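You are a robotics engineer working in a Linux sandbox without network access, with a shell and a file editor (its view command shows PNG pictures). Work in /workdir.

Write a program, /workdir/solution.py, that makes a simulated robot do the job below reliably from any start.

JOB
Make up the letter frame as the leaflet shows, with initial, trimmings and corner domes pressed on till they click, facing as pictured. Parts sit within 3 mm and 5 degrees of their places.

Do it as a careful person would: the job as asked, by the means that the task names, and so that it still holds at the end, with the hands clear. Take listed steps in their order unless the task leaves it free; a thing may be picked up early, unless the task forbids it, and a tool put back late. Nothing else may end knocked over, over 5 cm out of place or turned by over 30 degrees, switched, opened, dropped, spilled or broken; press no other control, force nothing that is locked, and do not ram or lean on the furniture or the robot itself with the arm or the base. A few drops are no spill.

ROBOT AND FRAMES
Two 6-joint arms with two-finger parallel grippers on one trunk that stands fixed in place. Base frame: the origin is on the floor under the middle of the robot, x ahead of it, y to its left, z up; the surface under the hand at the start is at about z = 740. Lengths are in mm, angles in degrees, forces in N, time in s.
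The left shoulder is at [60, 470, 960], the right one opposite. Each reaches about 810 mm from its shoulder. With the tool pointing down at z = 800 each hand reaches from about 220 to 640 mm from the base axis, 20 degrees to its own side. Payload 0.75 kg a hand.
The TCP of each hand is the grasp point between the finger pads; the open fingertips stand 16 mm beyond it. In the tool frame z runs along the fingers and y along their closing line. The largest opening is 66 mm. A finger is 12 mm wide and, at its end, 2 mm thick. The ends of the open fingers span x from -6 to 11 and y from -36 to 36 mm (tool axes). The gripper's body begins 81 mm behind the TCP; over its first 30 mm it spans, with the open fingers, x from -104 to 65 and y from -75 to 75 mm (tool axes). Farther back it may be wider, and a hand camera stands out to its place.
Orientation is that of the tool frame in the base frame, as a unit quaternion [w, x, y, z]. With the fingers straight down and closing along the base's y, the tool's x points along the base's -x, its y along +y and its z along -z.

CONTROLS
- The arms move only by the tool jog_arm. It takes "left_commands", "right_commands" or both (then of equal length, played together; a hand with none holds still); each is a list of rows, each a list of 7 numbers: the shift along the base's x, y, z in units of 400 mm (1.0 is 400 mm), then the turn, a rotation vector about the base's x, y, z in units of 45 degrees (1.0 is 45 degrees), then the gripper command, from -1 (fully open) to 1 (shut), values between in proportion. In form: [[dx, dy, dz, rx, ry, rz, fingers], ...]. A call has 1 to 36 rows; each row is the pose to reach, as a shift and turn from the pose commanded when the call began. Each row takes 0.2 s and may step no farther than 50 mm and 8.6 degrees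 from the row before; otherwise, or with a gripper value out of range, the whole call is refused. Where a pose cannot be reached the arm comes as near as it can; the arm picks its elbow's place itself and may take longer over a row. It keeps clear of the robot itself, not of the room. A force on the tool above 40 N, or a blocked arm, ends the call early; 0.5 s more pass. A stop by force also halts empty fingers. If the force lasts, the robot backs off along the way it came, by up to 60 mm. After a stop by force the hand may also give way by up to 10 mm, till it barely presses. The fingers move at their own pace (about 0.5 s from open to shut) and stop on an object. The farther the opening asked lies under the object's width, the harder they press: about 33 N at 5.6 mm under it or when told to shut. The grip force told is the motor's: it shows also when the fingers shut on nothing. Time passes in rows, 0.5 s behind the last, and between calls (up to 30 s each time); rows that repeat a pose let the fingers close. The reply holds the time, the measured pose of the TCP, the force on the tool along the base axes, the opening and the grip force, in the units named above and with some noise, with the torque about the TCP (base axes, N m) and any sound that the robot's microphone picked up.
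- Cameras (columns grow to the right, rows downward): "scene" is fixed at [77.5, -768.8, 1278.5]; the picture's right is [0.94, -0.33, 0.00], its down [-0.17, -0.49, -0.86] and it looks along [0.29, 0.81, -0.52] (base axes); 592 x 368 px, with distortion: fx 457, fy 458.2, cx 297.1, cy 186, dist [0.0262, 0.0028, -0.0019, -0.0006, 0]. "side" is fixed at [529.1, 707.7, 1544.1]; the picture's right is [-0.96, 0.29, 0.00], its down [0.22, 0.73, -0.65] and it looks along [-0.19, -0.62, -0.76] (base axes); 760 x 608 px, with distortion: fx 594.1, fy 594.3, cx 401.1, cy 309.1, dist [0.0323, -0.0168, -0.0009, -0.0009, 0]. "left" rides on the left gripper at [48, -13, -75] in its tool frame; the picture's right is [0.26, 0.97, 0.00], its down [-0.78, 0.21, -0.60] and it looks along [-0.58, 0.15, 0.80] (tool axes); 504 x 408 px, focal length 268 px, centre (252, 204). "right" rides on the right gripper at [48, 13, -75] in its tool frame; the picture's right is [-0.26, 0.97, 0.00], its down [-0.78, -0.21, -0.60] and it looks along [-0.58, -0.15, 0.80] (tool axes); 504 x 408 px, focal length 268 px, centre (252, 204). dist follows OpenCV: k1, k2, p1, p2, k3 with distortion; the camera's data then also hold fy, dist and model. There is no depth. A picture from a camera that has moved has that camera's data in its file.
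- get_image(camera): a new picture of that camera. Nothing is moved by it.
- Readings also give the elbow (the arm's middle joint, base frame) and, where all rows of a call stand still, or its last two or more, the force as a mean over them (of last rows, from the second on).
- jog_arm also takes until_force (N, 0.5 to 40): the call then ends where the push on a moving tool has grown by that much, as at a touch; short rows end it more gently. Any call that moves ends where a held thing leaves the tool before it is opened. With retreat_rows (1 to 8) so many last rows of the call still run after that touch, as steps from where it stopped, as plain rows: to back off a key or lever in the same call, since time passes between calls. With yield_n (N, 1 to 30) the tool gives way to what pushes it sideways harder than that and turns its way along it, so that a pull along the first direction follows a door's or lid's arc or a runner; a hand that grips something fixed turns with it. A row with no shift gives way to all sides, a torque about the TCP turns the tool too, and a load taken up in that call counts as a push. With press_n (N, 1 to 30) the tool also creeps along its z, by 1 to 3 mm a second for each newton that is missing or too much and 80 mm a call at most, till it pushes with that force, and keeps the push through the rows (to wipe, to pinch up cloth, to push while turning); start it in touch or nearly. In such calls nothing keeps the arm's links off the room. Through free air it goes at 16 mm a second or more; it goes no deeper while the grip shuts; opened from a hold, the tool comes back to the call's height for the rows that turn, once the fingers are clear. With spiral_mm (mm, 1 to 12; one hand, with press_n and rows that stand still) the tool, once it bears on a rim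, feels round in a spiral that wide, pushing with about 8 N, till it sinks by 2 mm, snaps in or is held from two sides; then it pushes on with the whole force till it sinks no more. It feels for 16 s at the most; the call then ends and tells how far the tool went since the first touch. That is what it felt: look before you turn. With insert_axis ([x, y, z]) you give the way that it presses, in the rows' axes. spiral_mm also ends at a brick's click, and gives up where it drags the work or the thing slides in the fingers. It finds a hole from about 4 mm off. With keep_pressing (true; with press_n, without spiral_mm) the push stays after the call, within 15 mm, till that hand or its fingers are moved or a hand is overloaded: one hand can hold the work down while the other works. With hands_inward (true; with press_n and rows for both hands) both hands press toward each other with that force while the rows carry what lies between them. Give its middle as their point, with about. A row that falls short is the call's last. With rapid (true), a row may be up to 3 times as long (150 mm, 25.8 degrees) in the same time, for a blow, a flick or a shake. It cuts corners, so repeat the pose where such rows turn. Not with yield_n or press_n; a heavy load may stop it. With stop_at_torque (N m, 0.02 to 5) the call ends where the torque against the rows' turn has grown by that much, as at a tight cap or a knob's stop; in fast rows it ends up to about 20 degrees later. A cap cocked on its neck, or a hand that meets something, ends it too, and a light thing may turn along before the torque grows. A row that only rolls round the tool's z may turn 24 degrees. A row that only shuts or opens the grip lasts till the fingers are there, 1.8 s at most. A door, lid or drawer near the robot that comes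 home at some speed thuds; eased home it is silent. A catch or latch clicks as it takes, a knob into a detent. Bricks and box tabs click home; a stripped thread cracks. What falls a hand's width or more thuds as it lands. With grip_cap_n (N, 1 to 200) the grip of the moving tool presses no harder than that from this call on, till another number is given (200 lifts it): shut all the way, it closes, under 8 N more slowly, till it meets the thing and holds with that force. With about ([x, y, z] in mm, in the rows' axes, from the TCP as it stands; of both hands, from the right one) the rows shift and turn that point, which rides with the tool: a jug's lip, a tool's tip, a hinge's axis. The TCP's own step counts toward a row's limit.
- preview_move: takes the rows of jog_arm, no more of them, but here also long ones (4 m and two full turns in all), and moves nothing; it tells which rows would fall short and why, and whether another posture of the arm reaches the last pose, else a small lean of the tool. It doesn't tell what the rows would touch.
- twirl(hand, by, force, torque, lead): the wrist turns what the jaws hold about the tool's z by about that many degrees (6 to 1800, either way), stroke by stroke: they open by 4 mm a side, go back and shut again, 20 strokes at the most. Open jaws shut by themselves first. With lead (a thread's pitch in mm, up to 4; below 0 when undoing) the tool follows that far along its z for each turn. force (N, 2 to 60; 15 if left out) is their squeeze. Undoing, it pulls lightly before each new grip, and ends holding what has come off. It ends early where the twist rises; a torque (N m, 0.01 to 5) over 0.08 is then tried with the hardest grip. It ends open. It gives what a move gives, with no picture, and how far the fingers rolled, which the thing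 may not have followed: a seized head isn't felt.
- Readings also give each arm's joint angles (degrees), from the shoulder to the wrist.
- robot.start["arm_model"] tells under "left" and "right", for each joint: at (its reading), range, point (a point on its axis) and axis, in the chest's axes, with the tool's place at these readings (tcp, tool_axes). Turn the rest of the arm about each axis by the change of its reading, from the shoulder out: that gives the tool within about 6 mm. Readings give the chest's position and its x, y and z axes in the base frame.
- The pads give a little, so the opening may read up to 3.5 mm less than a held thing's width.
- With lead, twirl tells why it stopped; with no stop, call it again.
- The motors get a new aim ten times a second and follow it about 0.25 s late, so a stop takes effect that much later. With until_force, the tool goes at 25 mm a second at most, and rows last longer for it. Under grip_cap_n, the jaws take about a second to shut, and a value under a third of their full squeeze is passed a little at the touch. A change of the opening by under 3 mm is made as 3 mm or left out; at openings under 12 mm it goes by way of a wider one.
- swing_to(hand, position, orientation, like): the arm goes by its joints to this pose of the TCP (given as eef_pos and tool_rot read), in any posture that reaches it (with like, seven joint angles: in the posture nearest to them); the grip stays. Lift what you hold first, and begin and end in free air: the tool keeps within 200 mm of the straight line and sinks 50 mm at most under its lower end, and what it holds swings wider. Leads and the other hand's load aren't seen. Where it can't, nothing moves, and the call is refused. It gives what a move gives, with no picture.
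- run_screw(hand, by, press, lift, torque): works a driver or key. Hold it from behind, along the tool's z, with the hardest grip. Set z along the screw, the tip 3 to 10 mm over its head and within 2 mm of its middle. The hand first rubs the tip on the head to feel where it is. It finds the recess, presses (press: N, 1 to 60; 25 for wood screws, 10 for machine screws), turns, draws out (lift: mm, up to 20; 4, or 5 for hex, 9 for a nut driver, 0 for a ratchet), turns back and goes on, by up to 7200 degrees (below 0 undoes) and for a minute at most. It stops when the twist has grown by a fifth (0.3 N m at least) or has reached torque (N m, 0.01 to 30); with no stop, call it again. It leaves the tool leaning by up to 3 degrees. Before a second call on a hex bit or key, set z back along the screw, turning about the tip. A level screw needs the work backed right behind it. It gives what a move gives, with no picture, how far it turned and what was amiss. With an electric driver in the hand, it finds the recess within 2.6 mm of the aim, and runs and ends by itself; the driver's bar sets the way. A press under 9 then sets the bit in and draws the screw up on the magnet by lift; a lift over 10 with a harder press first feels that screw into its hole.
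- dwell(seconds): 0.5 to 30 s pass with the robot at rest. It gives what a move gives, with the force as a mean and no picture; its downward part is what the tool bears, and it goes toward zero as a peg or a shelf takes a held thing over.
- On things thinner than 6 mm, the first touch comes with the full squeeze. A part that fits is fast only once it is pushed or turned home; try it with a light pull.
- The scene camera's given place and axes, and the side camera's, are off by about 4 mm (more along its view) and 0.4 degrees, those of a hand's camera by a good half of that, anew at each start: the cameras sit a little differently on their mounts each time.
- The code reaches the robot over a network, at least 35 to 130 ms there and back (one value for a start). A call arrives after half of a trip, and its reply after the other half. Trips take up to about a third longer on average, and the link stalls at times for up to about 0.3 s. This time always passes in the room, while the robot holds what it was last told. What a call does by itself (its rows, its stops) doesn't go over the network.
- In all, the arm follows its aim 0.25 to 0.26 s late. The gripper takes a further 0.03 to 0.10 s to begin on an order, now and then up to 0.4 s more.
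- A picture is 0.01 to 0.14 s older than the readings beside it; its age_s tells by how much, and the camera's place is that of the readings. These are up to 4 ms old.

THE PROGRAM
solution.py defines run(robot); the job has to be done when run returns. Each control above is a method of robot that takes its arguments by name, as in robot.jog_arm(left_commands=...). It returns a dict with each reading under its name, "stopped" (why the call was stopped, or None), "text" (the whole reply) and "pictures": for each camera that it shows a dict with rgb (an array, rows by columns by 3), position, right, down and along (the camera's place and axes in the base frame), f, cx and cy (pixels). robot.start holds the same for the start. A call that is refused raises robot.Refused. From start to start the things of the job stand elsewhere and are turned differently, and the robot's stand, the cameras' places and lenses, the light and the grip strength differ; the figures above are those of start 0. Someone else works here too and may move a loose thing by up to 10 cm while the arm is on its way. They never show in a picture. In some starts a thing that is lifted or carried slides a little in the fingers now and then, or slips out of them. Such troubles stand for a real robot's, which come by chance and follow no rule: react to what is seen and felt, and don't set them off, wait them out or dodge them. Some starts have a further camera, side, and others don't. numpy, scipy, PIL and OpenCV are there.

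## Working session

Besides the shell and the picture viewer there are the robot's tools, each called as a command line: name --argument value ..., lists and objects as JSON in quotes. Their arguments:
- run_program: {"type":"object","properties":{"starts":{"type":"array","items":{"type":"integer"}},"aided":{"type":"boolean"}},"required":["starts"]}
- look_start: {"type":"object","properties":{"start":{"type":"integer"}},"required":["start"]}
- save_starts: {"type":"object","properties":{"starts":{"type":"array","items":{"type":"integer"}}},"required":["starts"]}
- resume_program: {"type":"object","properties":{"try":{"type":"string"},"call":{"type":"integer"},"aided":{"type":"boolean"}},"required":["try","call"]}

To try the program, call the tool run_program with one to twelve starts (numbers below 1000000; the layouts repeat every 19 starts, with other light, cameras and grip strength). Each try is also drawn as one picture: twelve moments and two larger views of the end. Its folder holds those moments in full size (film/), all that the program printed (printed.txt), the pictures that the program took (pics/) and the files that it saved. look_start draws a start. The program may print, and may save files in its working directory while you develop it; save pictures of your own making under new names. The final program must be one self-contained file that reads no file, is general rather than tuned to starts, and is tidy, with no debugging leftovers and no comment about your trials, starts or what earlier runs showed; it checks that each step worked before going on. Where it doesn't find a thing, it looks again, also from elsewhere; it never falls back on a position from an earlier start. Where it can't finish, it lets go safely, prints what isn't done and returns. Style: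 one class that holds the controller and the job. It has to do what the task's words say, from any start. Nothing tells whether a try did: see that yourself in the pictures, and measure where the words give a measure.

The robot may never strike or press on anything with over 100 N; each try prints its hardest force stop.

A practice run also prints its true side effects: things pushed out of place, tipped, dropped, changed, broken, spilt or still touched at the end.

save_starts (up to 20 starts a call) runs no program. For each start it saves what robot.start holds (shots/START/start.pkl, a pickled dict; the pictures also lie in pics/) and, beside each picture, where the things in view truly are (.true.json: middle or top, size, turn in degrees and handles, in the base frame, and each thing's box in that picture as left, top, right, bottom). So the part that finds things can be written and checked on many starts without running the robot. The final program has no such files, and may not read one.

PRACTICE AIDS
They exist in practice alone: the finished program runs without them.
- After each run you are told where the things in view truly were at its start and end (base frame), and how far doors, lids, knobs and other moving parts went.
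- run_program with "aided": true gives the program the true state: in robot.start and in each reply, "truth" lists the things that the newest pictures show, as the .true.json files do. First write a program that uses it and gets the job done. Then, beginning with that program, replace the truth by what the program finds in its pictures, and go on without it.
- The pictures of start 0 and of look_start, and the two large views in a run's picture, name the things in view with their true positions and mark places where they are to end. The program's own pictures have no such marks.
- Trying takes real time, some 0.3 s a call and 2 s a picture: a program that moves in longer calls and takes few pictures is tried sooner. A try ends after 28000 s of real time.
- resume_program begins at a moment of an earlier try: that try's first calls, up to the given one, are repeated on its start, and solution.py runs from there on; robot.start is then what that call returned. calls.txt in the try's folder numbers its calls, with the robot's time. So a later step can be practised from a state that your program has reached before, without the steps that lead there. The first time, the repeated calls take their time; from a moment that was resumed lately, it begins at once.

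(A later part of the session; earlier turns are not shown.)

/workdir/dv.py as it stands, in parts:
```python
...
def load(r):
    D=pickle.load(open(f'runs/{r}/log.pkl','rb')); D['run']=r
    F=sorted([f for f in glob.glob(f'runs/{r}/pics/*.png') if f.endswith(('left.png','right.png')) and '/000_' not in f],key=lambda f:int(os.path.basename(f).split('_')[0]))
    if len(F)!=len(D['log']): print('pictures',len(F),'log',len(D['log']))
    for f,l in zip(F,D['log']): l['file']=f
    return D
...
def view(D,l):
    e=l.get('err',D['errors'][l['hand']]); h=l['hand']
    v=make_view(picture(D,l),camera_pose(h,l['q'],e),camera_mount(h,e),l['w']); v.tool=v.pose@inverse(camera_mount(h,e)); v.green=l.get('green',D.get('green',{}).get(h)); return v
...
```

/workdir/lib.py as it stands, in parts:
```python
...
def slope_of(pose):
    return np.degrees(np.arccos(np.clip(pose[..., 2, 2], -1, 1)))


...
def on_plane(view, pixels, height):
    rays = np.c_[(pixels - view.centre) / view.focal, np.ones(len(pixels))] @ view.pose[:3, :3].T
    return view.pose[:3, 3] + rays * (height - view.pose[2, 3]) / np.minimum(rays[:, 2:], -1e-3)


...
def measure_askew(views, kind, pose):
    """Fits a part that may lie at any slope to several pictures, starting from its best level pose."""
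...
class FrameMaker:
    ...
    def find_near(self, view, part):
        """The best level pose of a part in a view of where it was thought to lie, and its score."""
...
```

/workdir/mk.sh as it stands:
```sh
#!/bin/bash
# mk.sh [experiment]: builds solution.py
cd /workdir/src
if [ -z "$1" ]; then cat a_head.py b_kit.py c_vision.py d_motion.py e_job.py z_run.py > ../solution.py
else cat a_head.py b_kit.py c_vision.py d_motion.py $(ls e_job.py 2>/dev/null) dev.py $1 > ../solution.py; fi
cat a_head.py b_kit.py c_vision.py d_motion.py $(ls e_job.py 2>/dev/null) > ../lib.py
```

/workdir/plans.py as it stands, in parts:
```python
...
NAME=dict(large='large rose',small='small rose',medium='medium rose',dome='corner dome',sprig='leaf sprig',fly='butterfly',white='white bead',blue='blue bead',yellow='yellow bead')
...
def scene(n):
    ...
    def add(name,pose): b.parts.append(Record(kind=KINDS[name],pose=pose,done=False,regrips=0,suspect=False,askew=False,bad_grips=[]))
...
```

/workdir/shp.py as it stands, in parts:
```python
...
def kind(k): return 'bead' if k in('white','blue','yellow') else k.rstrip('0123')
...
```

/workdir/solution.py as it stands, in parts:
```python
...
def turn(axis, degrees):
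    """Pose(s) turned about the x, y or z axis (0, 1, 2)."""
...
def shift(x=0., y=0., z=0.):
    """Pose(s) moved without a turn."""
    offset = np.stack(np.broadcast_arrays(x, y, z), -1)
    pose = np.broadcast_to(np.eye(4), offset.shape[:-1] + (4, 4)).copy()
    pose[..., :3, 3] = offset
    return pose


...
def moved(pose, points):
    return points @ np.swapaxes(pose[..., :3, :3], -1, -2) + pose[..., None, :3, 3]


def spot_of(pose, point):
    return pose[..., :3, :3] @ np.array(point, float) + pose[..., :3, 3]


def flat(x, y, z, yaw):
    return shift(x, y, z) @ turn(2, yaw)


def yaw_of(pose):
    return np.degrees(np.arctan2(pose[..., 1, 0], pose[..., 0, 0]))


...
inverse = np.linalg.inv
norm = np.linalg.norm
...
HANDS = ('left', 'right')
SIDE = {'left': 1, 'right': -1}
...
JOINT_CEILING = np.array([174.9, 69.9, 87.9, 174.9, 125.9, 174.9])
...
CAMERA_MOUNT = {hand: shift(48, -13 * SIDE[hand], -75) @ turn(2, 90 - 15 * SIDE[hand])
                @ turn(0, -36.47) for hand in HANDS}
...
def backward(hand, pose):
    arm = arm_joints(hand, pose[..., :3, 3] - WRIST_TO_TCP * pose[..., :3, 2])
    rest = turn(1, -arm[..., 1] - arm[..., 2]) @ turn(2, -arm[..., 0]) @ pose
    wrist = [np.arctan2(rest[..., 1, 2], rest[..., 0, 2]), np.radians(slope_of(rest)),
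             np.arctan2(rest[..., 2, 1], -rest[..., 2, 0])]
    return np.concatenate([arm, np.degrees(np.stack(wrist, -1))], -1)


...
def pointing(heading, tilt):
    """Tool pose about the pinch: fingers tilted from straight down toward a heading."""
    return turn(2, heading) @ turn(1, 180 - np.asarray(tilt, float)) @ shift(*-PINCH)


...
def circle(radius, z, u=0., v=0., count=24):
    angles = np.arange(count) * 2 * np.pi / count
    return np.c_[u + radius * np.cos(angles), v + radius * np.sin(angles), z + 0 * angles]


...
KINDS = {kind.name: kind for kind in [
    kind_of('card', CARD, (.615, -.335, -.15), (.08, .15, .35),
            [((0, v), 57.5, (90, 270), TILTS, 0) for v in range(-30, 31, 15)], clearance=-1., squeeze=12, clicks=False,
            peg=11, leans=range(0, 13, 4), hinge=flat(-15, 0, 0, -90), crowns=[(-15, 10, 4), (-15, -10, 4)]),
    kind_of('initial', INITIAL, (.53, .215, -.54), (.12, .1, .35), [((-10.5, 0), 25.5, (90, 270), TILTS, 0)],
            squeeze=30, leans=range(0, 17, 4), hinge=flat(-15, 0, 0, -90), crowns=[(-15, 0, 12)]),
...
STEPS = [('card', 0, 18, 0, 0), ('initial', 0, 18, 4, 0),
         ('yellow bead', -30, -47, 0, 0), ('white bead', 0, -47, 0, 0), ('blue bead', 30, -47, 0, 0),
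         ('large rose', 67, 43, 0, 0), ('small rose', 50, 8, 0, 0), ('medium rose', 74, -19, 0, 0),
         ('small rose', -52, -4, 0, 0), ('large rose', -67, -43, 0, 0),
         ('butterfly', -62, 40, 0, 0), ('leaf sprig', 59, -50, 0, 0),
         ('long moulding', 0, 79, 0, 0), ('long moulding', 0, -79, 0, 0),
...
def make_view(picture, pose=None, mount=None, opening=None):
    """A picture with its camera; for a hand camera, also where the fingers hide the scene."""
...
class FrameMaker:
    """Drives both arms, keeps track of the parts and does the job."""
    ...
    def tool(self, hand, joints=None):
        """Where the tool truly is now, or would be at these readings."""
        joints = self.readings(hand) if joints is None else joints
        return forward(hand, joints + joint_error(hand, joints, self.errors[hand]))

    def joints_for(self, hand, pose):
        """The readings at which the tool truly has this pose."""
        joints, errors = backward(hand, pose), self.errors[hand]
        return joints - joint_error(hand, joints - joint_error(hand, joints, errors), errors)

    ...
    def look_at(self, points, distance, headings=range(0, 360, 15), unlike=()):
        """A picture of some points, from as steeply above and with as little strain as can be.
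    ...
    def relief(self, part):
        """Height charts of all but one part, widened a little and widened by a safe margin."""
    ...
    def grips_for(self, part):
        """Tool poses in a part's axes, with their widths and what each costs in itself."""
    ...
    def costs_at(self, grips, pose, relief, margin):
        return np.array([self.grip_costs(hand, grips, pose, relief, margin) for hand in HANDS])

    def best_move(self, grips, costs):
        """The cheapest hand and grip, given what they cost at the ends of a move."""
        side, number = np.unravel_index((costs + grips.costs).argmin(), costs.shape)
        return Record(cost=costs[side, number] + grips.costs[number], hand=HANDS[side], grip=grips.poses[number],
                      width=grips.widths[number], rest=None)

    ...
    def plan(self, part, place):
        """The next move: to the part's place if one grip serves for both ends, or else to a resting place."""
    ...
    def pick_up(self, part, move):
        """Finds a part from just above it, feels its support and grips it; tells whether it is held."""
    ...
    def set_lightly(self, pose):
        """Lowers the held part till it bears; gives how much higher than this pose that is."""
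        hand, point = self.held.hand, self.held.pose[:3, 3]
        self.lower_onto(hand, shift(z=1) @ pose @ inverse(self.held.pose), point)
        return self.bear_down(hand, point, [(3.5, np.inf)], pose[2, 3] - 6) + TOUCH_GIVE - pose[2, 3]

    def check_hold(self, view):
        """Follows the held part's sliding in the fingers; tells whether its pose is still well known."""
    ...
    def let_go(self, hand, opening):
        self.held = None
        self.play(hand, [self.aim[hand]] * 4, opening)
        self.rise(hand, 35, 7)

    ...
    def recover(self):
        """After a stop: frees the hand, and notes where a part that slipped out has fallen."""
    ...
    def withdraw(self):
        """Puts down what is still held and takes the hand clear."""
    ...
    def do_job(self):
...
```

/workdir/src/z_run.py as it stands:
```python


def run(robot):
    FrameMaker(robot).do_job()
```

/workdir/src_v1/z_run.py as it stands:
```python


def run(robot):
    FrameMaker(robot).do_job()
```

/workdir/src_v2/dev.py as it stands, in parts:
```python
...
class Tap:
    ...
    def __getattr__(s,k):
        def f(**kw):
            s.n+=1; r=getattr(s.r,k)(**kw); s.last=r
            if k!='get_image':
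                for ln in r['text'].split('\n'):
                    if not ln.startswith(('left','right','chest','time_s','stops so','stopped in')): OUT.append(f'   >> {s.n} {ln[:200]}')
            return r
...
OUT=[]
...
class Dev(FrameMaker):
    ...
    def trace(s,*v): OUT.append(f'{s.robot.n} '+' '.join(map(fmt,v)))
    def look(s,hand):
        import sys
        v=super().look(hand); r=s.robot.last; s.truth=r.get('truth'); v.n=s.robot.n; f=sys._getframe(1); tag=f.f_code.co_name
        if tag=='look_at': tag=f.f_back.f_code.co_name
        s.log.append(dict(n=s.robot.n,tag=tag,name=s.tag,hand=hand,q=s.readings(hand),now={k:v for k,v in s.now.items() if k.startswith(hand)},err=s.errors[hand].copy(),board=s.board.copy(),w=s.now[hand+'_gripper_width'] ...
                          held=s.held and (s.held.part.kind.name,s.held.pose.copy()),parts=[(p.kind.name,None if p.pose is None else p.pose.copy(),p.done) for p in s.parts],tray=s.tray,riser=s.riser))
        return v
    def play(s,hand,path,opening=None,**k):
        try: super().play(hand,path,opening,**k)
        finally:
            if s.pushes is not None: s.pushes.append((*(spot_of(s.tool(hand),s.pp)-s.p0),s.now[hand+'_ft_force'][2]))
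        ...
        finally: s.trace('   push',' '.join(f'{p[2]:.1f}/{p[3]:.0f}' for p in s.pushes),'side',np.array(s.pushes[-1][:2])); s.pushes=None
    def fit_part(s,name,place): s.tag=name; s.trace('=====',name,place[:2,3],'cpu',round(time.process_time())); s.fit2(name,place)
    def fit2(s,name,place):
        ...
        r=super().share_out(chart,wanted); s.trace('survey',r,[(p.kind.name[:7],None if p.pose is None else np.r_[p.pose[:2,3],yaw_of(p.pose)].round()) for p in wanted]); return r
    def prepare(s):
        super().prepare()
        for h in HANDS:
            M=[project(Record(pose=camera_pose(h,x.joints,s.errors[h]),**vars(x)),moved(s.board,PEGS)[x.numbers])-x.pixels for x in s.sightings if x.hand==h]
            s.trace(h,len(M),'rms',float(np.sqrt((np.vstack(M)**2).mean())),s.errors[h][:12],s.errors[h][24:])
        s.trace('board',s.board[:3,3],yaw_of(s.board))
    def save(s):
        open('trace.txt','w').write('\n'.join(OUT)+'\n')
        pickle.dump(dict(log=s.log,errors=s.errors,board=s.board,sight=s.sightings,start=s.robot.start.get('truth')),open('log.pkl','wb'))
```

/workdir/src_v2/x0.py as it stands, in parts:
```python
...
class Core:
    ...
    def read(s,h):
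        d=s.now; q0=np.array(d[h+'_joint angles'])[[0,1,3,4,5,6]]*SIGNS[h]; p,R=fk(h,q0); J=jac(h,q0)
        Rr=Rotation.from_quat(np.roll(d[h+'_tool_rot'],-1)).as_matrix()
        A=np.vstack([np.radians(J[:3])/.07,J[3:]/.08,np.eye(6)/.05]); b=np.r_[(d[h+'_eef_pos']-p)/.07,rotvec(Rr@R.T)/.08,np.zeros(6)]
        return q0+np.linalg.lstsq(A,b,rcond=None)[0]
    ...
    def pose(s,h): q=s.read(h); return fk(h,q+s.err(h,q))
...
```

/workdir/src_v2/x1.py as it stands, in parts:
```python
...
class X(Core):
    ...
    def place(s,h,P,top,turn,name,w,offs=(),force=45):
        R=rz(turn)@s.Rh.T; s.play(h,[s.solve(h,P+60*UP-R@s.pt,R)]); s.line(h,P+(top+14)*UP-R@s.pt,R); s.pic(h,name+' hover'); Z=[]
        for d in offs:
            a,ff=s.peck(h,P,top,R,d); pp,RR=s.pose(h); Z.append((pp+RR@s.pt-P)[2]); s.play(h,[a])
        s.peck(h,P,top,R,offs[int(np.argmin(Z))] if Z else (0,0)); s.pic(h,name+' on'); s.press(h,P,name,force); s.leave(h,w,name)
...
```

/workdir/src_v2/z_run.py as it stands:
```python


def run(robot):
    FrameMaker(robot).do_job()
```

```bash
cd /workdir && python3 - <<'E'
s=open('src/dev.py').read()
s=s.replace("TRIES=5","TRIES=7").replace("'stops so','stopped in'","'stops so'")
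s=s.replace("if tag=='look_at': tag=f.f_back.f_code.co_name","while f.f_code.co_name in ('look_at','close_view','<listcomp>'): f=f.f_back; tag=f.f_code.co_name")
s=s.replace("""    def play(s,hand,path,opening=None,**k):
        try:""","""    inject=None; fails=0; allowed=2
    def play(s,hand,path,opening=None,**k):
        import sys
        if s.inject is not None and s.held and sys._getframe(2).f_code.co_name=='set_on_pegs' and sys._getframe(1).f_code.co_name=='travel':
            rng,s.inject=s.inject,None; P=(inverse(s.board)@s.tool(hand,path)@s.held.pose)[:,:2,3]; over=np.nonzero((abs(P)<[130,105]).all(1))[0]
            i=int(rng.choice(over if len(over) else len(path))); i=max(min(i,len(path)-3)-2,0)
            super().play(hand,path[:i+1]); super().play(hand,path[i:i+4],s.held.width+14); super().play(hand,[s.aim[hand]]*2); super().play(hand,[s.aim[hand]]*5,0)
            raise InterruptedError('injected drop')
        try:""")
a=s.index("    def fit_part("); b=s.index("    def prepare(")
s=s[:a]+'''    def tell(s,name):
        key=name.split()[-1]; s.trace('truth',[(np.array(x['centre']),x['yaw'],x['tilt']) for x in s.truth or [] if key in x['name'] and abs(x['centre'][1]-s.board[1,3])<160 and abs(x['centre'][0]-s.board[0,3])<140])
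    def inspect(s,part):
        sus=part.suspect; r=super().inspect(part)
        if sus or part.askew or not r: s.tell(part.kind.name)
        return r
    def fit_part(s,name,place):
        s.tag=name; s.trace('=====',name,place[:2,3],'cpu',round(time.process_time()))
        try: super().fit_part(name,place)
        except Exception as e:
            s.trace('FAILED',e); print('FAILED',name,e); s.fails+=1
            if not isinstance(e,RuntimeError): traceback.print_exc()
            if s.fails>s.allowed: raise
            if s.held: s.recover()
    def share_out(s,chart,sought):
        r=super().share_out(chart,sought); s.trace('survey',r,[(p.kind.name[:7],None if p.pose is None else np.r_[p.pose[:2,3],yaw_of(p.pose)].round()) for p in s.parts if not p.done]); return r
    def closeups(s):
        s.tag='end'
        for u,v in ((0,-47),(-60,10),(60,0)): s.look_at(moved(s.board,circle(30,10,u,v)),150)
        s.look_at(moved(s.board,circle(100,10)),300); s.withdraw()
'''+s[b:]
open('src/dev.py','w').write(s)
E
cat > src/e15.py <<'E'
def drops(s,order,seed):
    s.survey(); s.allowed=8; s.TRIES=5; rng=np.random.default_rng(seed)
    for i in order:
        name,*pl=STEPS[i]; s.inject=rng; s.fit_part(name,flat(*pl))
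    s.closeups()
def sprigs(s):
    s.survey(); part=[p for p in s.parts if p.kind.name=='leaf sprig'][0]; kind=part.kind; s.tag=kind.name
    G=[(0,u,t,1.) for u in (-6,-4) for t in (0,20,40,55)]+[(180,u,t,1.) for u in (0,-2) for t in (-10,-25)]+[(0,-4,t,2.5) for t in (20,40)]+[(0,-2,t,1.) for t in (55,40,20,0)]+[(0,-5,t,.7) for t in (30,45)]
    for hd,u,t,c in G:
        s.trace('=====','sprig',hd,u,t,c); kind.grips=[((u,0),14,[hd],[t],0)]; kind.clearance=c; part.bad_grips=[]; part.suspect=False
        try:
            if not s.inspect(part): s.survey(kind); continue
            if part.askew: kind.grips=[((-4,0),14,[0],[20],0)]
            g=s.grips_for(part); move=s.best_move(g,s.costs_at(g,part.pose,s.relief(part),14)); s.trace('plan',move.hand,move.cost)
            if part.askew: move=s.plan(part,flat(59,-50,0,0))
            if move.cost>100: continue
            T=lambda: s.trace('true',[(np.array(x['centre']),x['yaw'],x['tilt']) for x in s.truth or [] if 'sprig' in x['name']])
            T()
            if not s.pick_up(part,move): continue
            T(); h=move.hand; s.check_hold(s.look(h)); pose=part.pose if move.rest is None else move.rest; r=s.set_lightly(pose)
            s.trace('down',r,s.bear_down(h,s.held.pose[:3,3],[(f,np.inf) for f in (8,11,14)],pose[2,3]-6)-pose[2,3]-r); s.check_hold(s.look(h)); s.let_go(h,26)
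        except InterruptedError as e: s.trace('STOP',e); s.recover()
def run(robot):
    b=Dev(robot)
    try:
        b.prepare(); b.prepare=lambda:0; at=lambda x,y: norm(b.board[:2,3]-[x,y])
        if at(440,-30)<min(15,at(441,-19)): drops(b,range(12),1)
        elif at(441,-19)<15: sprigs(b)
        elif at(439,53)<9: drops(b,[12,13,14,15,16,17,18,19,2,3,5,6,10,11],2)
        else: b.do_job(); b.closeups()
    except Exception: traceback.print_exc()
    finally: b.save(); print('calls',b.robot.n,'pictures',len(b.log),'cpu',round(time.process_time()))
E
./mk.sh e15.py
cat > mock.py <<'E'
# exercises the control flow with stubbed vision and a rigid fake arm
import sys,random,plans
src=open('solution.py').read(); exec(src)
rng=np.random.default_rng(int(sys.argv[2])); P=float(sys.argv[3])
def flaky(pose): return (pose@flat(0,0,0,rng.normal()*1.5), .3 if rng.random()<P else .9)
locate=lambda v,k,p,l: flaky(p); follow=lambda v,s,p,sp,f:(p,.9); traced=lambda v,s,p:s; measure=lambda v,k,p: flaky(p)
best_fit=lambda v,s,st,*a: flaky(st[0]); measure_askew=lambda v,k,p:(p@shift(z=3)@turn(0,rng.choice([0,30]) if k.size<60 else 0),.8)
mosaic=lambda *a: Record(grid=np.zeros((3,3,2)),free=np.ones((3,3),np.float32),corner=np.zeros(2),pitch=2.,tints=np.zeros((3,3,3))); best_match=lambda *a:(0,0,0,0)
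S=pickle.load(open('shots/0/start.pkl','rb'))
class R:
    start=S; Refused=KeyError
    def dwell(s,**k): return S
class M(Dev):
    def __init__(s):
        s.q={h:backward(h,shift(290,400*SIDE[h],900)@pointing(0,0)) for h in HANDS}; super().__init__(R()); s.now=dict(S); s.floor=None
        b=plans.scene(int(sys.argv[1])); s.board,s.tray,s.right_limit=b.board,b.tray,b.right_limit; s.parts=b.parts
        for p in s.parts: p.kind=KINDS[p.kind.name]
        s.open_view={h:make_view(S['pictures'][h],np.eye(4),CAMERA_MOUNT[h],66) for h in HANDS}
    def readings(s,h): return s.q[h]
    def note(s,r): pass
    def prepare(s): pass
    def survey(s,k=None): s.surveys+=1; return True
    def look(s,h): return Record(pose=s.tool(h)@CAMERA_MOUNT[h])
    def swing(s,h,j): s.q[h]=j
    def travel(s,h,pose,opening=None):
        super().travel(h,pose,opening); s.q[h]=s.joints_for(h,pose)
        if s.held and rng.random()<P/2: s.now[h+'_gripper_width']=rng.choice([0,s.held.width]); raise InterruptedError('x')
    def glide(s,h,pose,*a,**k): super().glide(h,pose,*a,**k); s.q[h]=s.joints_for(h,pose)
    def grip(s,part,move,pose): s.w=move.width; return super().grip(part,move,pose)
    def set_fingers(s,h,o,**k): s.now[h+'_gripper_width']=getattr(s,'w',0)
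    def bear_down(s,h,point,forces,floor):
        z=spot_of(s.tool(h),point)[2]; s.pp=point
        if len(forces)>3 and rng.random()<.6: s.clicks+=1
        return z if len(forces)<2 or rng.random()<P else floor
FrameMaker.play=lambda s,h,path,opening=None,**k: (np.minimum(path,JOINT_CEILING),s.aim.__setitem__(h,path[-1]))
m=M()
if len(sys.argv)>4: (sprigs(m) if sys.argv[4]=='s' else drops(m,range(20),1))
else: m.do_job(); m.closeups()
open('mock.txt','w').write('\n'.join(OUT))
E
(timeout 500 python3 mock.py 11 1 .15 > p1.txt 2>&1 & timeout 500 python3 mock.py 0 2 .15 d > p2.txt 2>&1; wait); tail -30 p1.txt p2.txt
```

```text
tail: option used in invalid context -- 3
```

```bash
cd /workdir && for f in p1.txt p2.txt; do tail -n 25 $f | cut -c1-200; echo ---; done
```

```text
x
x
x
FAILED small rose the small rose would not go on
x
Not done: small rose
---
x
x
x
---
```

```bash
cd /workdir && timeout 500 python3 mock.py 13 1 .1 s 2>&1 | tail -n 5; grep -A2 "=====" mock.txt | grep -E "=====|plan" | cut -c1-50 | paste - - | head -30; timeout 500 python3 mock.py 11 1 .15 > p1.txt 2>&1; grep -B45 FAILED mock.txt | grep -E "plan|STOP|=====|askew|above|down" | cut -c1-120
```

```text
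0 ===== sprig 0 -6 0 1.00	0 plan right 0.02
0 ===== sprig 0 -6 20 1.00	0 plan right 0.46
0 ===== sprig 0 -6 40 1.00	0 plan right 1.80
0 ===== sprig 0 -6 55 1.00	0 plan right 4.41
0 ===== sprig 0 -4 0 1.00	0 plan right 0.01
0 ===== sprig 0 -4 20 1.00	0 ===== sprig 0 -4 40 1.00
0 ===== sprig 0 -4 55 1.00	0 plan right 4.40
0 ===== sprig 180 0 -10 1.00	0 plan right 0.25
0 ===== sprig 180 0 -25 1.00	0 ===== sprig 180 -2 -10 1.00
0 plan right 0.25	0 ===== sprig 180 -2 -25 1.00
0 plan right 1.56	0 ===== sprig 0 -4 20 2.50
0 plan right 0.45	0 ===== sprig 0 -4 40 2.50
0 plan right 1.79	0 ===== sprig 0 -2 55 1.00
0 plan right 4.39	0 ===== sprig 0 -2 40 1.00
0 plan right 1.78	0 ===== sprig 0 -2 20 1.00
0 plan right 0.45	0 ===== sprig 0 -2 0 1.00
0 plan right 0.00	0 ===== sprig 0 -5 30 0.70
0 plan right 1.01	0 ===== sprig 0 -5 45 0.70
0 plan right 2.26	
1 plan left 0.00 tilt 25.00 rest ([389.0 2.0 740.0] -90.00)
1 above left 0.90 [0.0 0.0]
1 down 6.20
1 askew 0.80 [389.0 2.0 743.0] 30.00 -0.75
1 plan left 0.00 tilt 15.00 rest ([389.0 2.0 740.0] -90.00)
1 above left 0.90 [0.0 0.0]
1 down 6.20
1 askew 0.80 [389.0 2.0 743.0] 0.00 3.00
1 plan left 1.30 tilt 30.00 rest (lean 0.00 False)
1 above left 0.30 [0.0 0.0] -0.20
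1 askew 0.80 [389.0 2.0 743.0] 30.00 -0.75
1 plan left 0.00 tilt 15.00 rest ([389.0 2.0 740.0] -90.00)
1 above left 0.90 [0.0 0.0]
1 down 6.20
1 askew 0.80 [389.0 2.0 743.0] 30.00 -0.75
1 plan left 0.00 tilt 15.00 rest ([389.0 2.0 740.0] -90.00)
1 above left 0.90 [0.0 0.0]
1 STOP x
2 askew 0.80 [389.0 2.0 743.0] 0.00 3.00
2 plan left 1.70 tilt 25.00 rest (lean 0.00 False)
2 above left 0.90 [0.0 0.0] -2.41
2 STOP x
```

```bash
cd /workdir && cat > t5.py <<'E'
from inst import *
from plans import NAME
D=load('021_start38'); b=FrameMaker.__new__(FrameMaker); b.board=D['board']; b.doubts=[]; b.trace=lambda *v:None; seen=set()
for i,l in enumerate(D['log']):
    if l['tag']!='inspect' or l['name'] in seen: continue
    seen.add(l['name']); b.tray=l['tray']; b.right_limit=-900
    b.parts=[Record(kind=KINDS[n],pose=p,done=d) for n,p,d in l['parts']]
    v=view(D,l); c=on_plane(v,np.array([[252,100.]]),750)[0]
    part=min([p for p in b.parts if p.kind.name==l['name'] and not p.done],key=lambda p:norm(p.pose[:2,3]-c[:2]))
    t=time.time(); pose,s=b.find_near(v,part); t1=time.time()
    V=[v]+[view(D,m) for m in D['log'][i+1:i+2] if m['tag']=='pick_up']
    p2,s2=measure_askew(V,part.kind,pose); print(l['name'],round(s,2),round(t1-t,1),'| askew',len(V),round(s2,2),(p2-pose)[:3,3],slope_of(p2).round(),round(time.time()-t1,1))
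E
python3 t5.py
```

```text
card 0.87 1.0 | askew 2 0.88 [-0.26 -0.08 -0.5 ] 0.0 0.9
initial 0.73 0.7 | askew 2 0.64 [-0.2  -0.18 -0.66] 1.0 0.9
yellow bead 0.94 0.2 | askew 2 0.72 [ 0.8  -1.15  1.23] 8.0 0.7
white bead 0.91 0.2 | askew 2 0.74 [-0.56  0.51  1.85] 4.0 0.7
blue bead 0.95 0.2 | askew 2 0.68 [ 0.55 -0.52  1.56] 5.0 0.7
large rose 0.87 0.3 | askew 2 0.79 [0.05 0.01 0.67] 0.0 1.3
small rose 0.88 0.3 | askew 2 0.81 [-0.04  0.17  0.39] 1.0 1.2
medium rose 0.89 0.3 | askew 2 0.85 [ 0.09 -0.1  -0.99] 0.0 1.2
butterfly 0.72 0.9 | askew 2 0.65 [-0.18 -0.19  0.17] 2.0 3.6
leaf sprig 0.8 0.6 | askew 2 0.79 [-0.27  0.22  0.3 ] 1.0 1.8
long moulding 0.74 1.0 | askew 2 0.66 [-0.07  0.35 -0.93] 0.0 2.5
short moulding 0.73 0.5 | askew 2 0.66 [ 0.18  0.37 -0.74] 1.0 2.4
corner dome 0.76 0.0 | askew 2 0.83 [ 0.66  0.61 -0.4 ] 3.0 0.8
```

```bash
cd /workdir && ./mk.sh e15.py && python3 -c "exec(open('solution.py').read())"
```

```text
(no output)
```

run_program --starts '[32,31,25,24,30,37,23,20,22,26,27,34]' --aided true

```text
start 32: the program ran to its end; ended at 2831 s after 1339 calls; force stops 0; side effects: none; picture: runs/022_start32/film.png
truly, at the start (base frame, mm): long moulding middle [347.0, 152.0, 746.0], turned -5.0 degrees; short moulding middle [392.0, 212.0, 746.0], turned 5.0 degrees; long moulding middle [398.0, 261.0, 746.0], turned -1.0 degrees; short moulding middle [333.0, 323.0, 746.0], turned -173.0 degrees; mount card middle [291.0, -28.0, 752.0], turned -8.0 degrees; dotted initial middle [297.0, -131.0, 746.0], turned 93.0 degrees; corner dome middle [302.0, -240.0, 751.0], turned -84.0 degrees; corner dome middle [319.0, -413.0, 751.0], turned -84.0 degrees; corner dome middle [368.0, -292.0, 751.0], turned -84.0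 degrees; corner dome middle [433.0, -344.0, 751.0], turned -84.0 degrees; large rose middle [427.0, -286.0, 755.0], turned -84.0 degrees; large rose middle [313.0, -356.0, 755.0], turned -14.0 degrees; small rose middle [362.0, -234.0, 753.0], turned -54.0 degrees; small rose middle [498.0, -396.0, 753.0], turned 56.0 degrees; medium rose middle [379.0, -407.0, 754.0], turned -74.0 degrees; leaf sprig middle [489.0, -228.0, 753.0], turned -34.0 degrees
truly, at the end (base frame, mm): long moulding middle [347.0, 152.0, 746.0], turned -5.0 degrees; short moulding middle [392.0, 212.0, 746.0], turned 5.0 degrees; long moulding middle [398.0, 261.0, 746.0], turned -1.0 degrees; short moulding middle [333.0, 323.0, 746.0], turned -173.0 degrees; mount card middle [270.0, 44.0, 742.0], turned -60.0 degrees; dotted initial middle [262.0, -32.0, 753.0], turned -119.0 degrees; corner dome middle [303.0, -239.0, 751.0], turned -85.0 degrees; corner dome middle [319.0, -413.0, 751.0], turned -85.0 degrees; corner dome middle [368.0, -292.0, 751.0], turned -85.0 degrees; corner dome middle [434.0, -344.0, 751.0], turned -85.0 degrees; large rose middle [428.0, -286.0, 755.0], turned -85.0 degrees; large rose middle [314.0, -355.0, 755.0], turned -15.0 degrees; small rose middle [363.0, -234.0, 753.0], turned -55.0 degrees; small rose middle [499.0, -396.0, 753.0], turned 55.0 degrees; medium rose middle [379.0, -407.0, 754.0], turned -75.0 degrees; leaf sprig middle [483.0, -231.0, 753.0], turned -54.0 degrees
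iew, kind, shift(z=rise) @ pose, 2)[0])
           ~~~~~~~~~^^^^^^^^^^^^^^^^^^^^^^^^^^^^^^^^^^^^^^^^^^^^^^^^^^^^^^^^^^^^
  File "solution.py", line 1353, in grip
    edges = traced(self.look(hand), kind.shape, pose)
  File "solution.py", line 575, in traced
    places, weights = edges_across(view, pixels, normals, 2)
                      ~~~~~~~~~~~~^^^^^^^^^^^^^^^^^^^^^^^^^^
  File "solution.py", line 556, in edges_across
    profile = sample(view.light, line + beside) + sample(view.light, line - beside)
              ~~~~~~^^^^^^^^^^^^^^^^^^^^^^^^^^^
  File "solution.py", line 438, in sample
    values = cv2.remap(image, pixels[None] if pixels.ndim == 2 else pixels, None, cv2.INTER_LINEAR)
cv2.error: OpenCV(4.12.0) /io/opencv/modules/imgproc/src/imgwarp.cpp:1703: error: (-215:Assertion failed) !_map1.empty() in function 'remap'

Traceback (most recent call last):
  File "solution.py", line 1755, in run
    if at(440,-30)<min(15,at(441,-19)): drops(b,range(12),1)
                                        ~~~~~^^^^^^^^^^^^^^^
  File "solution.py", line 1732, in drops
    name,*pl=STEPS[i]; s.inject=rng; s.fit_part(name,flat(*pl))
                                     ~~~~~~~~~~^^^^^^^^^^^^^^^^
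  File "solution.py", line 1708, in fit_part
    try: super().fit_part(name,place)
         ~~~~~~~~~~~~~~~~^^^^^^^^^^^^
  File "solution.py", line 1616, in fit_part
    goal = self.advance(part, place, clicks)
  File "solution.py", line 1584, in advance
    if not self.pick_up(part, move):
           ~~~~~~~~~~~~^^^^^^^^^^^^
  File "solution.py", line 1346, in pick_up
    return self.grip(part, move, locate(view, kind, shift(z=rise) @ pose, 2)[0])
           ~~~~~~~~~^^^^^^^^^^^^^^^^^^^^^^^^^^^^^^^^^^^^^^^^^^^^^^^^^^^^^^^^^^^^
  File "solution.py", line 1353, in grip
    edges = traced(self.look(hand), kind.shape, pose)
  File "solution.py", line 575, in traced
    places, weights = edges_across(view, pixels, normals, 2)
                      ~~~~~~~~~~~~^^^^^^^^^^^^^^^^^^^^^^^^^^
  File "solution.py", line 556, in edges_across
    profile = sample(view.light, line + beside) + sample(view.light, line - beside)
              ~~~~~~^^^^^^^^^^^^^^^^^^^^^^^^^^^
  File "solution.py", line 438, in sample
    values = cv2.remap(image, pixels[None] if pixels.ndim == 2 else pixels, None, cv2.INTER_LINEAR)
cv2.error: OpenCV(4.12.0) /io/opencv/modules/imgproc/src/imgwarp.cpp:1703: error: (-215:Assertion failed) !_map1.empty() in function 'remap'

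calls 1339 pictures 170 cpu 194

start 31: the program ran to its end; ended at 2682 s after 1324 calls; force stops 0; side effects: none; picture: runs/022_start31/film.png
truly, at the start (base frame, mm): long moulding middle [450.0, 324.0, 746.0], turned 180.0 degrees; short moulding middle [473.0, 138.0, 746.0], turned 3.0 degrees; long moulding middle [330.0, 274.0, 746.0], turned -6.0 degrees; short moulding middle [356.0, 367.0, 746.0], turned 176.0 degrees; mount card middle [267.0, 70.0, 752.0], turned 16.0 degrees; dotted initial middle [294.0, -78.0, 746.0], turned 25.0 degrees; corner dome middle [298.0, -231.0, 751.0], turned -92.0 degrees; corner dome middle [291.0, -405.0, 751.0], turned -92.0 degrees; corner dome middle [356.0, -291.0, 751.0], turned -92.0 degrees; corner dome middle [414.0, -352.0, 751.0], turned -92.0 degrees; large rose middle [416.0, -294.0, 755.0], turned -92.0 degrees; large rose middle [294.0, -347.0, 755.0], turned -22.0 degrees; small rose middle [358.0, -234.0, 753.0], turned -62.0 degrees; small rose middle [471.0, -412.0, 753.0], turned 48.0 degrees; medium rose middle [351.0, -407.0, 754.0], turned -82.0 degrees; leaf sprig middle [486.0, -245.0, 753.0], turned -42.0 degrees
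truly, at the end (base frame, mm): long moulding middle [450.0, 324.0, 746.0], turned 180.0 degrees; short moulding middle [473.0, 138.0, 746.0], turned 3.0 degrees; long moulding middle [330.0, 274.0, 746.0], turned -6.0 degrees; short moulding middle [356.0, 367.0, 746.0], turned 176.0 degrees; mount card middle [456.0, -30.0, 750.0], turned -90.0 degrees; dotted initial middle [294.0, -78.0, 746.0], turned 26.0 degrees; corner dome middle [299.0, -231.0, 751.0], turned -92.0 degrees; corner dome middle [292.0, -404.0, 751.0], turned -92.0 degrees; corner dome middle [357.0, -291.0, 751.0], turned -92.0 degrees; corner dome middle [478.0, -301.0, 751.0], turned -95.0 degrees; large rose middle [417.0, -294.0, 755.0], turned -92.0 degrees; large rose middle [294.0, -347.0, 755.0], turned -22.0 degrees; small rose middle [359.0, -233.0, 753.0], turned -62.0 degrees; small rose middle [472.0, -412.0, 753.0], turned 48.0 degrees; medium rose middle [352.0, -407.0, 754.0], turned -82.0 degrees; leaf sprig middle [483.0, -246.0, 753.0], turned -47.0 degrees
iew, kind, shift(z=rise) @ pose, 2)[0])
           ~~~~~~~~~^^^^^^^^^^^^^^^^^^^^^^^^^^^^^^^^^^^^^^^^^^^^^^^^^^^^^^^^^^^^
  File "solution.py", line 1353, in grip
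    edges = traced(self.look(hand), kind.shape, pose)
  File "solution.py", line 575, in traced
    places, weights = edges_across(view, pixels, normals, 2)
                      ~~~~~~~~~~~~^^^^^^^^^^^^^^^^^^^^^^^^^^
  File "solution.py", line 556, in edges_across
    profile = sample(view.light, line + beside) + sample(view.light, line - beside)
              ~~~~~~^^^^^^^^^^^^^^^^^^^^^^^^^^^
  File "solution.py", line 438, in sample
    values = cv2.remap(image, pixels[None] if pixels.ndim == 2 else pixels, None, cv2.INTER_LINEAR)
cv2.error: OpenCV(4.12.0) /io/opencv/modules/imgproc/src/imgwarp.cpp:1703: error: (-215:Assertion failed) !_map1.empty() in function 'remap'

Traceback (most recent call last):
  File "solution.py", line 1755, in run
    if at(440,-30)<min(15,at(441,-19)): drops(b,range(12),1)
                                        ~~~~~^^^^^^^^^^^^^^^
  File "solution.py", line 1732, in drops
    name,*pl=STEPS[i]; s.inject=rng; s.fit_part(name,flat(*pl))
                                     ~~~~~~~~~~^^^^^^^^^^^^^^^^
  File "solution.py", line 1708, in fit_part
    try: super().fit_part(name,place)
         ~~~~~~~~~~~~~~~~^^^^^^^^^^^^
  File "solution.py", line 1616, in fit_part
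    goal = self.advance(part, place, clicks)
  File "solution.py", line 1584, in advance
    if not self.pick_up(part, move):
           ~~~~~~~~~~~~^^^^^^^^^^^^
  File "solution.py", line 1346, in pick_up
    return self.grip(part, move, locate(view, kind, shift(z=rise) @ pose, 2)[0])
           ~~~~~~~~~^^^^^^^^^^^^^^^^^^^^^^^^^^^^^^^^^^^^^^^^^^^^^^^^^^^^^^^^^^^^
  File "solution.py", line 1353, in grip
    edges = traced(self.look(hand), kind.shape, pose)
  File "solution.py", line 575, in traced
    places, weights = edges_across(view, pixels, normals, 2)
                      ~~~~~~~~~~~~^^^^^^^^^^^^^^^^^^^^^^^^^^
  File "solution.py", line 556, in edges_across
    profile = sample(view.light, line + beside) + sample(view.light, line - beside)
              ~~~~~~^^^^^^^^^^^^^^^^^^^^^^^^^^^
  File "solution.py", line 438, in sample
    values = cv2.remap(image, pixels[None] if pixels.ndim == 2 else pixels, None, cv2.INTER_LINEAR)
cv2.error: OpenCV(4.12.0) /io/opencv/modules/imgproc/src/imgwarp.cpp:1703: error: (-215:Assertion failed) !_map1.empty() in function 'remap'

calls 1324 pictures 167 cpu 171

start 25: the program ran to its end; ended at 1579 s after 677 calls; force stops 0; side effects: none; picture: runs/022_start25/film.png
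truly, at the start (base frame, mm): long moulding middle [378.0, 240.0, 746.0], turned -8.0 degrees; short moulding middle [325.0, 302.0, 746.0], turned 0.0 degrees; long moulding middle [370.0, 368.0, 746.0], turned 0.0 degrees; short moulding middle [370.0, 451.0, 746.0], turned -171.0 degrees; mount card middle [240.0, 144.0, 752.0], turned 9.0 degrees; dotted initial middle [247.0, -26.0, 746.0], turned 167.0 degrees; corner dome middle [355.0, -166.0, 751.0], turned -87.0 degrees; corner dome middle [365.0, -340.0, 751.0], turned -87.0 degrees; corner dome middle [418.0, -220.0, 751.0], turned -87.0 degrees; corner dome middle [481.0, -275.0, 751.0], turned -87.0 degrees; large rose middle [478.0, -217.0, 755.0], turned -87.0 degrees; large rose middle [362.0, -282.0, 755.0], turned -17.0 degrees; small rose middle [414.0, -163.0, 753.0], turned -57.0 degrees; small rose middle [545.0, -329.0, 753.0], turned 53.0 degrees; medium rose middle [425.0, -336.0, 754.0], turned -77.0 degrees; leaf sprig middle [542.0, -161.0, 753.0], turned -37.0 degrees
truly, at the end (base frame, mm): long moulding middle [378.0, 240.0, 746.0], turned -8.0 degrees; short moulding middle [325.0, 302.0, 746.0], turned 0.0 degrees; long moulding middle [370.0, 368.0, 746.0], turned 0.0 degrees; short moulding middle [370.0, 451.0, 746.0], turned -171.0 degrees; mount card middle [240.0, 144.0, 752.0], turned 9.0 degrees; dotted initial middle [457.0, 70.0, 758.0], turned -90.0 degrees; corner dome middle [355.0, -166.0, 751.0], turned -87.0 degrees; corner dome middle [365.0, -340.0, 751.0], turned -87.0 degrees; corner dome middle [418.0, -220.0, 751.0], turned -87.0 degrees; corner dome middle [481.0, -275.0, 751.0], turned -87.0 degrees; large rose middle [478.0, -217.0, 755.0], turned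 -87.0 degrees; large rose middle [362.0, -282.0, 755.0], turned -17.0 degrees; small rose middle [415.0, -162.0, 753.0], turned -57.0 degrees; small rose middle [466.0, -339.0, 753.0], turned 58.0 degrees; medium rose middle [425.0, -336.0, 754.0], turned -77.0 degrees; leaf sprig middle [542.0, -161.0, 753.0], turned -37.0 degrees
        ~~~~~~~~~~~~^^^^^^^^^^^^
  File "solution.py", line 1346, in pick_up
    return self.grip(part, move, locate(view, kind, shift(z=rise) @ pose, 2)[0])
           ~~~~~~~~~^^^^^^^^^^^^^^^^^^^^^^^^^^^^^^^^^^^^^^^^^^^^^^^^^^^^^^^^^^^^
  File "solution.py", line 1353, in grip
    edges = traced(self.look(hand), kind.shape, pose)
  File "solution.py", line 575, in traced
    places, weights = edges_across(view, pixels, normals, 2)
                      ~~~~~~~~~~~~^^^^^^^^^^^^^^^^^^^^^^^^^^
  File "solution.py", line 556, in edges_across
    profile = sample(view.light, line + beside) + sample(view.light, line - beside)
              ~~~~~~^^^^^^^^^^^^^^^^^^^^^^^^^^^
  File "solution.py", line 438, in sample
    values = cv2.remap(image, pixels[None] if pixels.ndim == 2 else pixels, None, cv2.INTER_LINEAR)
cv2.error: OpenCV(4.12.0) /io/opencv/modules/imgproc/src/imgwarp.cpp:1703: error: (-215:Assertion failed) !_map1.empty() in function 'remap'

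Traceback (most recent call last):
  File "solution.py", line 1758, in run
    else: b.do_job(); b.closeups()
          ~~~~~~~~^^
  File "solution.py", line 1647, in do_job
    self.fit_part(name, flat(*place))
    ~~~~~~~~~~~~~^^^^^^^^^^^^^^^^^^^^
  File "solution.py", line 1708, in fit_part
    try: super().fit_part(name,place)
         ~~~~~~~~~~~~~~~~^^^^^^^^^^^^
  File "solution.py", line 1616, in fit_part
    goal = self.advance(part, place, clicks)
  File "solution.py", line 1584, in advance
    if not self.pick_up(part, move):
           ~~~~~~~~~~~~^^^^^^^^^^^^
  File "solution.py", line 1346, in pick_up
    return self.grip(part, move, locate(view, kind, shift(z=rise) @ pose, 2)[0])
           ~~~~~~~~~^^^^^^^^^^^^^^^^^^^^^^^^^^^^^^^^^^^^^^^^^^^^^^^^^^^^^^^^^^^^
  File "solution.py", line 1353, in grip
    edges = traced(self.look(hand), kind.shape, pose)
  File "solution.py", line 575, in traced
    places, weights = edges_across(view, pixels, normals, 2)
                      ~~~~~~~~~~~~^^^^^^^^^^^^^^^^^^^^^^^^^^
  File "solution.py", line 556, in edges_across
    profile = sample(view.light, line + beside) + sample(view.light, line - beside)
              ~~~~~~^^^^^^^^^^^^^^^^^^^^^^^^^^^
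  File "solution.py", line 438, in sample
    values = cv2.remap(image, pixels[None] if pixels.ndim == 2 else pixels, None, cv2.INTER_LINEAR)
cv2.error: OpenCV(4.12.0) /io/opencv/modules/imgproc/src/imgwarp.cpp:1703: error: (-215:Assertion failed) !_map1.empty() in function 'remap'

calls 677 pictures 117 cpu 122

start 24: the program ran to its end; ended at 1501 s after 789 calls; force stops 0; side effects: none; picture: runs/022_start24/film.png
truly, at the start (base frame, mm): long moulding middle [564.0, 99.0, 746.0], turned 0.0 degrees; short moulding middle [456.0, 152.0, 746.0], turned -4.0 degrees; long moulding middle [492.0, 214.0, 746.0], turned -4.0 degrees; short moulding middle [670.0, 285.0, 746.0], turned 165.0 degrees; mount card middle [360.0, 10.0, 752.0], turned -17.0 degrees; dotted initial middle [334.0, -106.0, 746.0], turned 108.0 degrees; corner dome middle [397.0, -356.0, 751.0], turned -71.0 degrees; corner dome middle [453.0, -520.0, 751.0], turned -71.0 degrees; corner dome middle [473.0, -391.0, 751.0], turned -71.0 degrees; corner dome middle [548.0, -426.0, 751.0], turned -71.0 degrees; large rose middle [529.0, -372.0, 755.0], turned -71.0 degrees; large rose middle [435.0, -465.0, 755.0], turned -1.0 degrees; small rose middle [454.0, -336.0, 753.0], turned -41.0 degrees; small rose middle [624.0, -462.0, 753.0], turned 69.0 degrees; medium rose middle [510.0, -501.0, 754.0], turned -61.0 degrees; leaf sprig middle [576.0, -301.0, 753.0], turned -21.0 degrees
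truly, at the end (base frame, mm): long moulding middle [564.0, 99.0, 746.0], turned 0.0 degrees; short moulding middle [456.0, 152.0, 746.0], turned -4.0 degrees; long moulding middle [492.0, 214.0, 746.0], turned -4.0 degrees; short moulding middle [670.0, 285.0, 746.0], turned 165.0 degrees; mount card middle [557.0, -79.0, 750.0], turned -90.0 degrees; dotted initial middle [557.0, -80.0, 758.0], turned -90.0 degrees; corner dome middle [397.0, -355.0, 751.0], turned -71.0 degrees; corner dome middle [454.0, -520.0, 751.0], turned -71.0 degrees; corner dome middle [473.0, -391.0, 751.0], turned -71.0 degrees; corner dome middle [548.0, -426.0, 751.0], turned -71.0 degrees; large rose middle [530.0, -371.0, 755.0], turned -71.0 degrees; large rose middle [435.0, -465.0, 755.0], turned -1.0 degrees; small rose middle [454.0, -336.0, 753.0], turned -41.0 degrees; small rose middle [624.0, -462.0, 753.0], turned 69.0 degrees; medium rose middle [510.0, -501.0, 754.0], turned -61.0 degrees; leaf sprig middle [577.0, -301.0, 753.0], turned -21.0 degrees
        ~~~~~~~~~~~~^^^^^^^^^^^^
  File "solution.py", line 1346, in pick_up
    return self.grip(part, move, locate(view, kind, shift(z=rise) @ pose, 2)[0])
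           ~~~~~~~~~^^^^^^^^^^^^^^^^^^^^^^^^^^^^^^^^^^^^^^^^^^^^^^^^^^^^^^^^^^^^
  File "solution.py", line 1353, in grip
    edges = traced(self.look(hand), kind.shape, pose)
  File "solution.py", line 575, in traced
    places, weights = edges_across(view, pixels, normals, 2)
                      ~~~~~~~~~~~~^^^^^^^^^^^^^^^^^^^^^^^^^^
  File "solution.py", line 556, in edges_across
    profile = sample(view.light, line + beside) + sample(view.light, line - beside)
              ~~~~~~^^^^^^^^^^^^^^^^^^^^^^^^^^^
  File "solution.py", line 438, in sample
    values = cv2.remap(image, pixels[None] if pixels.ndim == 2 else pixels, None, cv2.INTER_LINEAR)
cv2.error: OpenCV(4.12.0) /io/opencv/modules/imgproc/src/imgwarp.cpp:1703: error: (-215:Assertion failed) !_map1.empty() in function 'remap'

Traceback (most recent call last):
  File "solution.py", line 1758, in run
    else: b.do_job(); b.closeups()
          ~~~~~~~~^^
  File "solution.py", line 1647, in do_job
    self.fit_part(name, flat(*place))
    ~~~~~~~~~~~~~^^^^^^^^^^^^^^^^^^^^
  File "solution.py", line 1708, in fit_part
    try: super().fit_part(name,place)
         ~~~~~~~~~~~~~~~~^^^^^^^^^^^^
  File "solution.py", line 1616, in fit_part
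    goal = self.advance(part, place, clicks)
  File "solution.py", line 1584, in advance
    if not self.pick_up(part, move):
           ~~~~~~~~~~~~^^^^^^^^^^^^
  File "solution.py", line 1346, in pick_up
    return self.grip(part, move, locate(view, kind, shift(z=rise) @ pose, 2)[0])
           ~~~~~~~~~^^^^^^^^^^^^^^^^^^^^^^^^^^^^^^^^^^^^^^^^^^^^^^^^^^^^^^^^^^^^
  File "solution.py", line 1353, in grip
    edges = traced(self.look(hand), kind.shape, pose)
  File "solution.py", line 575, in traced
    places, weights = edges_across(view, pixels, normals, 2)
                      ~~~~~~~~~~~~^^^^^^^^^^^^^^^^^^^^^^^^^^
  File "solution.py", line 556, in edges_across
    profile = sample(view.light, line + beside) + sample(view.light, line - beside)
              ~~~~~~^^^^^^^^^^^^^^^^^^^^^^^^^^^
  File "solution.py", line 438, in sample
    values = cv2.remap(image, pixels[None] if pixels.ndim == 2 else pixels, None, cv2.INTER_LINEAR)
cv2.error: OpenCV(4.12.0) /io/opencv/modules/imgproc/src/imgwarp.cpp:1703: error: (-215:Assertion failed) !_map1.empty() in function 'remap'

calls 789 pictures 132 cpu 124

start 30: the program ran to its end; ended at 2354 s after 1362 calls; force stops 0; side effects: none; picture: runs/022_start30/film.png
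truly, at the start (base frame, mm): long moulding middle [591.0, 177.0, 746.0], turned -6.0 degrees; short moulding middle [477.0, 236.0, 746.0], turned -1.0 degrees; long moulding middle [551.0, 315.0, 746.0], turned -5.0 degrees; short moulding middle [576.0, 395.0, 746.0], turned -5.0 degrees; mount card middle [430.0, 58.0, 752.0], turned 6.0 degrees; dotted initial middle [420.0, -83.0, 746.0], turned -45.0 degrees; corner dome middle [479.0, -221.0, 751.0], turned -87.0 degrees; corner dome middle [487.0, -395.0, 751.0], turned -87.0 degrees; corner dome middle [542.0, -276.0, 751.0], turned -87.0 degrees; corner dome middle [604.0, -332.0, 751.0], turned -87.0 degrees; large rose middle [602.0, -274.0, 755.0], turned -87.0 degrees; large rose middle [484.0, -337.0, 755.0], turned -17.0 degrees; small rose middle [539.0, -218.0, 753.0], turned -57.0 degrees; small rose middle [667.0, -387.0, 753.0], turned 53.0 degrees; medium rose middle [547.0, -392.0, 754.0], turned -77.0 degrees; leaf sprig middle [667.0, -219.0, 753.0], turned -37.0 degrees
truly, at the end (base frame, mm): long moulding middle [591.0, 177.0, 746.0], turned -6.0 degrees; short moulding middle [477.0, 236.0, 746.0], turned -1.0 degrees; long moulding middle [551.0, 315.0, 746.0], turned -5.0 degrees; short moulding middle [576.0, 395.0, 746.0], turned -5.0 degrees; mount card middle [607.0, 20.0, 750.0], turned -90.0 degrees; dotted initial middle [610.0, 17.0, 762.0], turned -91.0 degrees; corner dome middle [480.0, -221.0, 751.0], turned -87.0 degrees; corner dome middle [487.0, -395.0, 751.0], turned -87.0 degrees; corner dome middle [543.0, -279.0, 751.0], turned -88.0 degrees; corner dome middle [603.0, -339.0, 751.0], turned -87.0 degrees; large rose middle [602.0, -274.0, 755.0], turned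 -87.0 degrees; large rose middle [485.0, -337.0, 755.0], turned -17.0 degrees; small rose middle [539.0, -218.0, 753.0], turned -57.0 degrees; small rose middle [667.0, -387.0, 753.0], turned 53.0 degrees; medium rose middle [547.0, -392.0, 754.0], turned -77.0 degrees; leaf sprig middle [667.0, -219.0, 753.0], turned -37.0 degrees
       ~~~~~~~~~~~~^^^^^^^^^^^^
  File "solution.py", line 1346, in pick_up
    return self.grip(part, move, locate(view, kind, shift(z=rise) @ pose, 2)[0])
           ~~~~~~~~~^^^^^^^^^^^^^^^^^^^^^^^^^^^^^^^^^^^^^^^^^^^^^^^^^^^^^^^^^^^^
  File "solution.py", line 1353, in grip
    edges = traced(self.look(hand), kind.shape, pose)
  File "solution.py", line 575, in traced
    places, weights = edges_across(view, pixels, normals, 2)
                      ~~~~~~~~~~~~^^^^^^^^^^^^^^^^^^^^^^^^^^
  File "solution.py", line 556, in edges_across
    profile = sample(view.light, line + beside) + sample(view.light, line - beside)
              ~~~~~~^^^^^^^^^^^^^^^^^^^^^^^^^^^
  File "solution.py", line 438, in sample
    values = cv2.remap(image, pixels[None] if pixels.ndim == 2 else pixels, None, cv2.INTER_LINEAR)
cv2.error: OpenCV(4.12.0) /io/opencv/modules/imgproc/src/imgwarp.cpp:1703: error: (-215:Assertion failed) !_map1.empty() in function 'remap'

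Traceback (most recent call last):
  File "solution.py", line 1758, in run
    else: b.do_job(); b.closeups()
          ~~~~~~~~^^
  File "solution.py", line 1647, in do_job
    self.fit_part(name, flat(*place))
    ~~~~~~~~~~~~~^^^^^^^^^^^^^^^^^^^^
  File "solution.py", line 1708, in fit_part
    try: super().fit_part(name,place)
         ~~~~~~~~~~~~~~~~^^^^^^^^^^^^
  File "solution.py", line 1616, in fit_part
    goal = self.advance(part, place, clicks)
  File "solution.py", line 1584, in advance
    if not self.pick_up(part, move):
           ~~~~~~~~~~~~^^^^^^^^^^^^
  File "solution.py", line 1346, in pick_up
    return self.grip(part, move, locate(view, kind, shift(z=rise) @ pose, 2)[0])
           ~~~~~~~~~^^^^^^^^^^^^^^^^^^^^^^^^^^^^^^^^^^^^^^^^^^^^^^^^^^^^^^^^^^^^
  File "solution.py", line 1353, in grip
    edges = traced(self.look(hand), kind.shape, pose)
  File "solution.py", line 575, in traced
    places, weights = edges_across(view, pixels, normals, 2)
                      ~~~~~~~~~~~~^^^^^^^^^^^^^^^^^^^^^^^^^^
  File "solution.py", line 556, in edges_across
    profile = sample(view.light, line + beside) + sample(view.light, line - beside)
              ~~~~~~^^^^^^^^^^^^^^^^^^^^^^^^^^^
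  File "solution.py", line 438, in sample
    values = cv2.remap(image, pixels[None] if pixels.ndim == 2 else pixels, None, cv2.INTER_LINEAR)
cv2.error: OpenCV(4.12.0) /io/opencv/modules/imgproc/src/imgwarp.cpp:1703: error: (-215:Assertion failed) !_map1.empty() in function 'remap'

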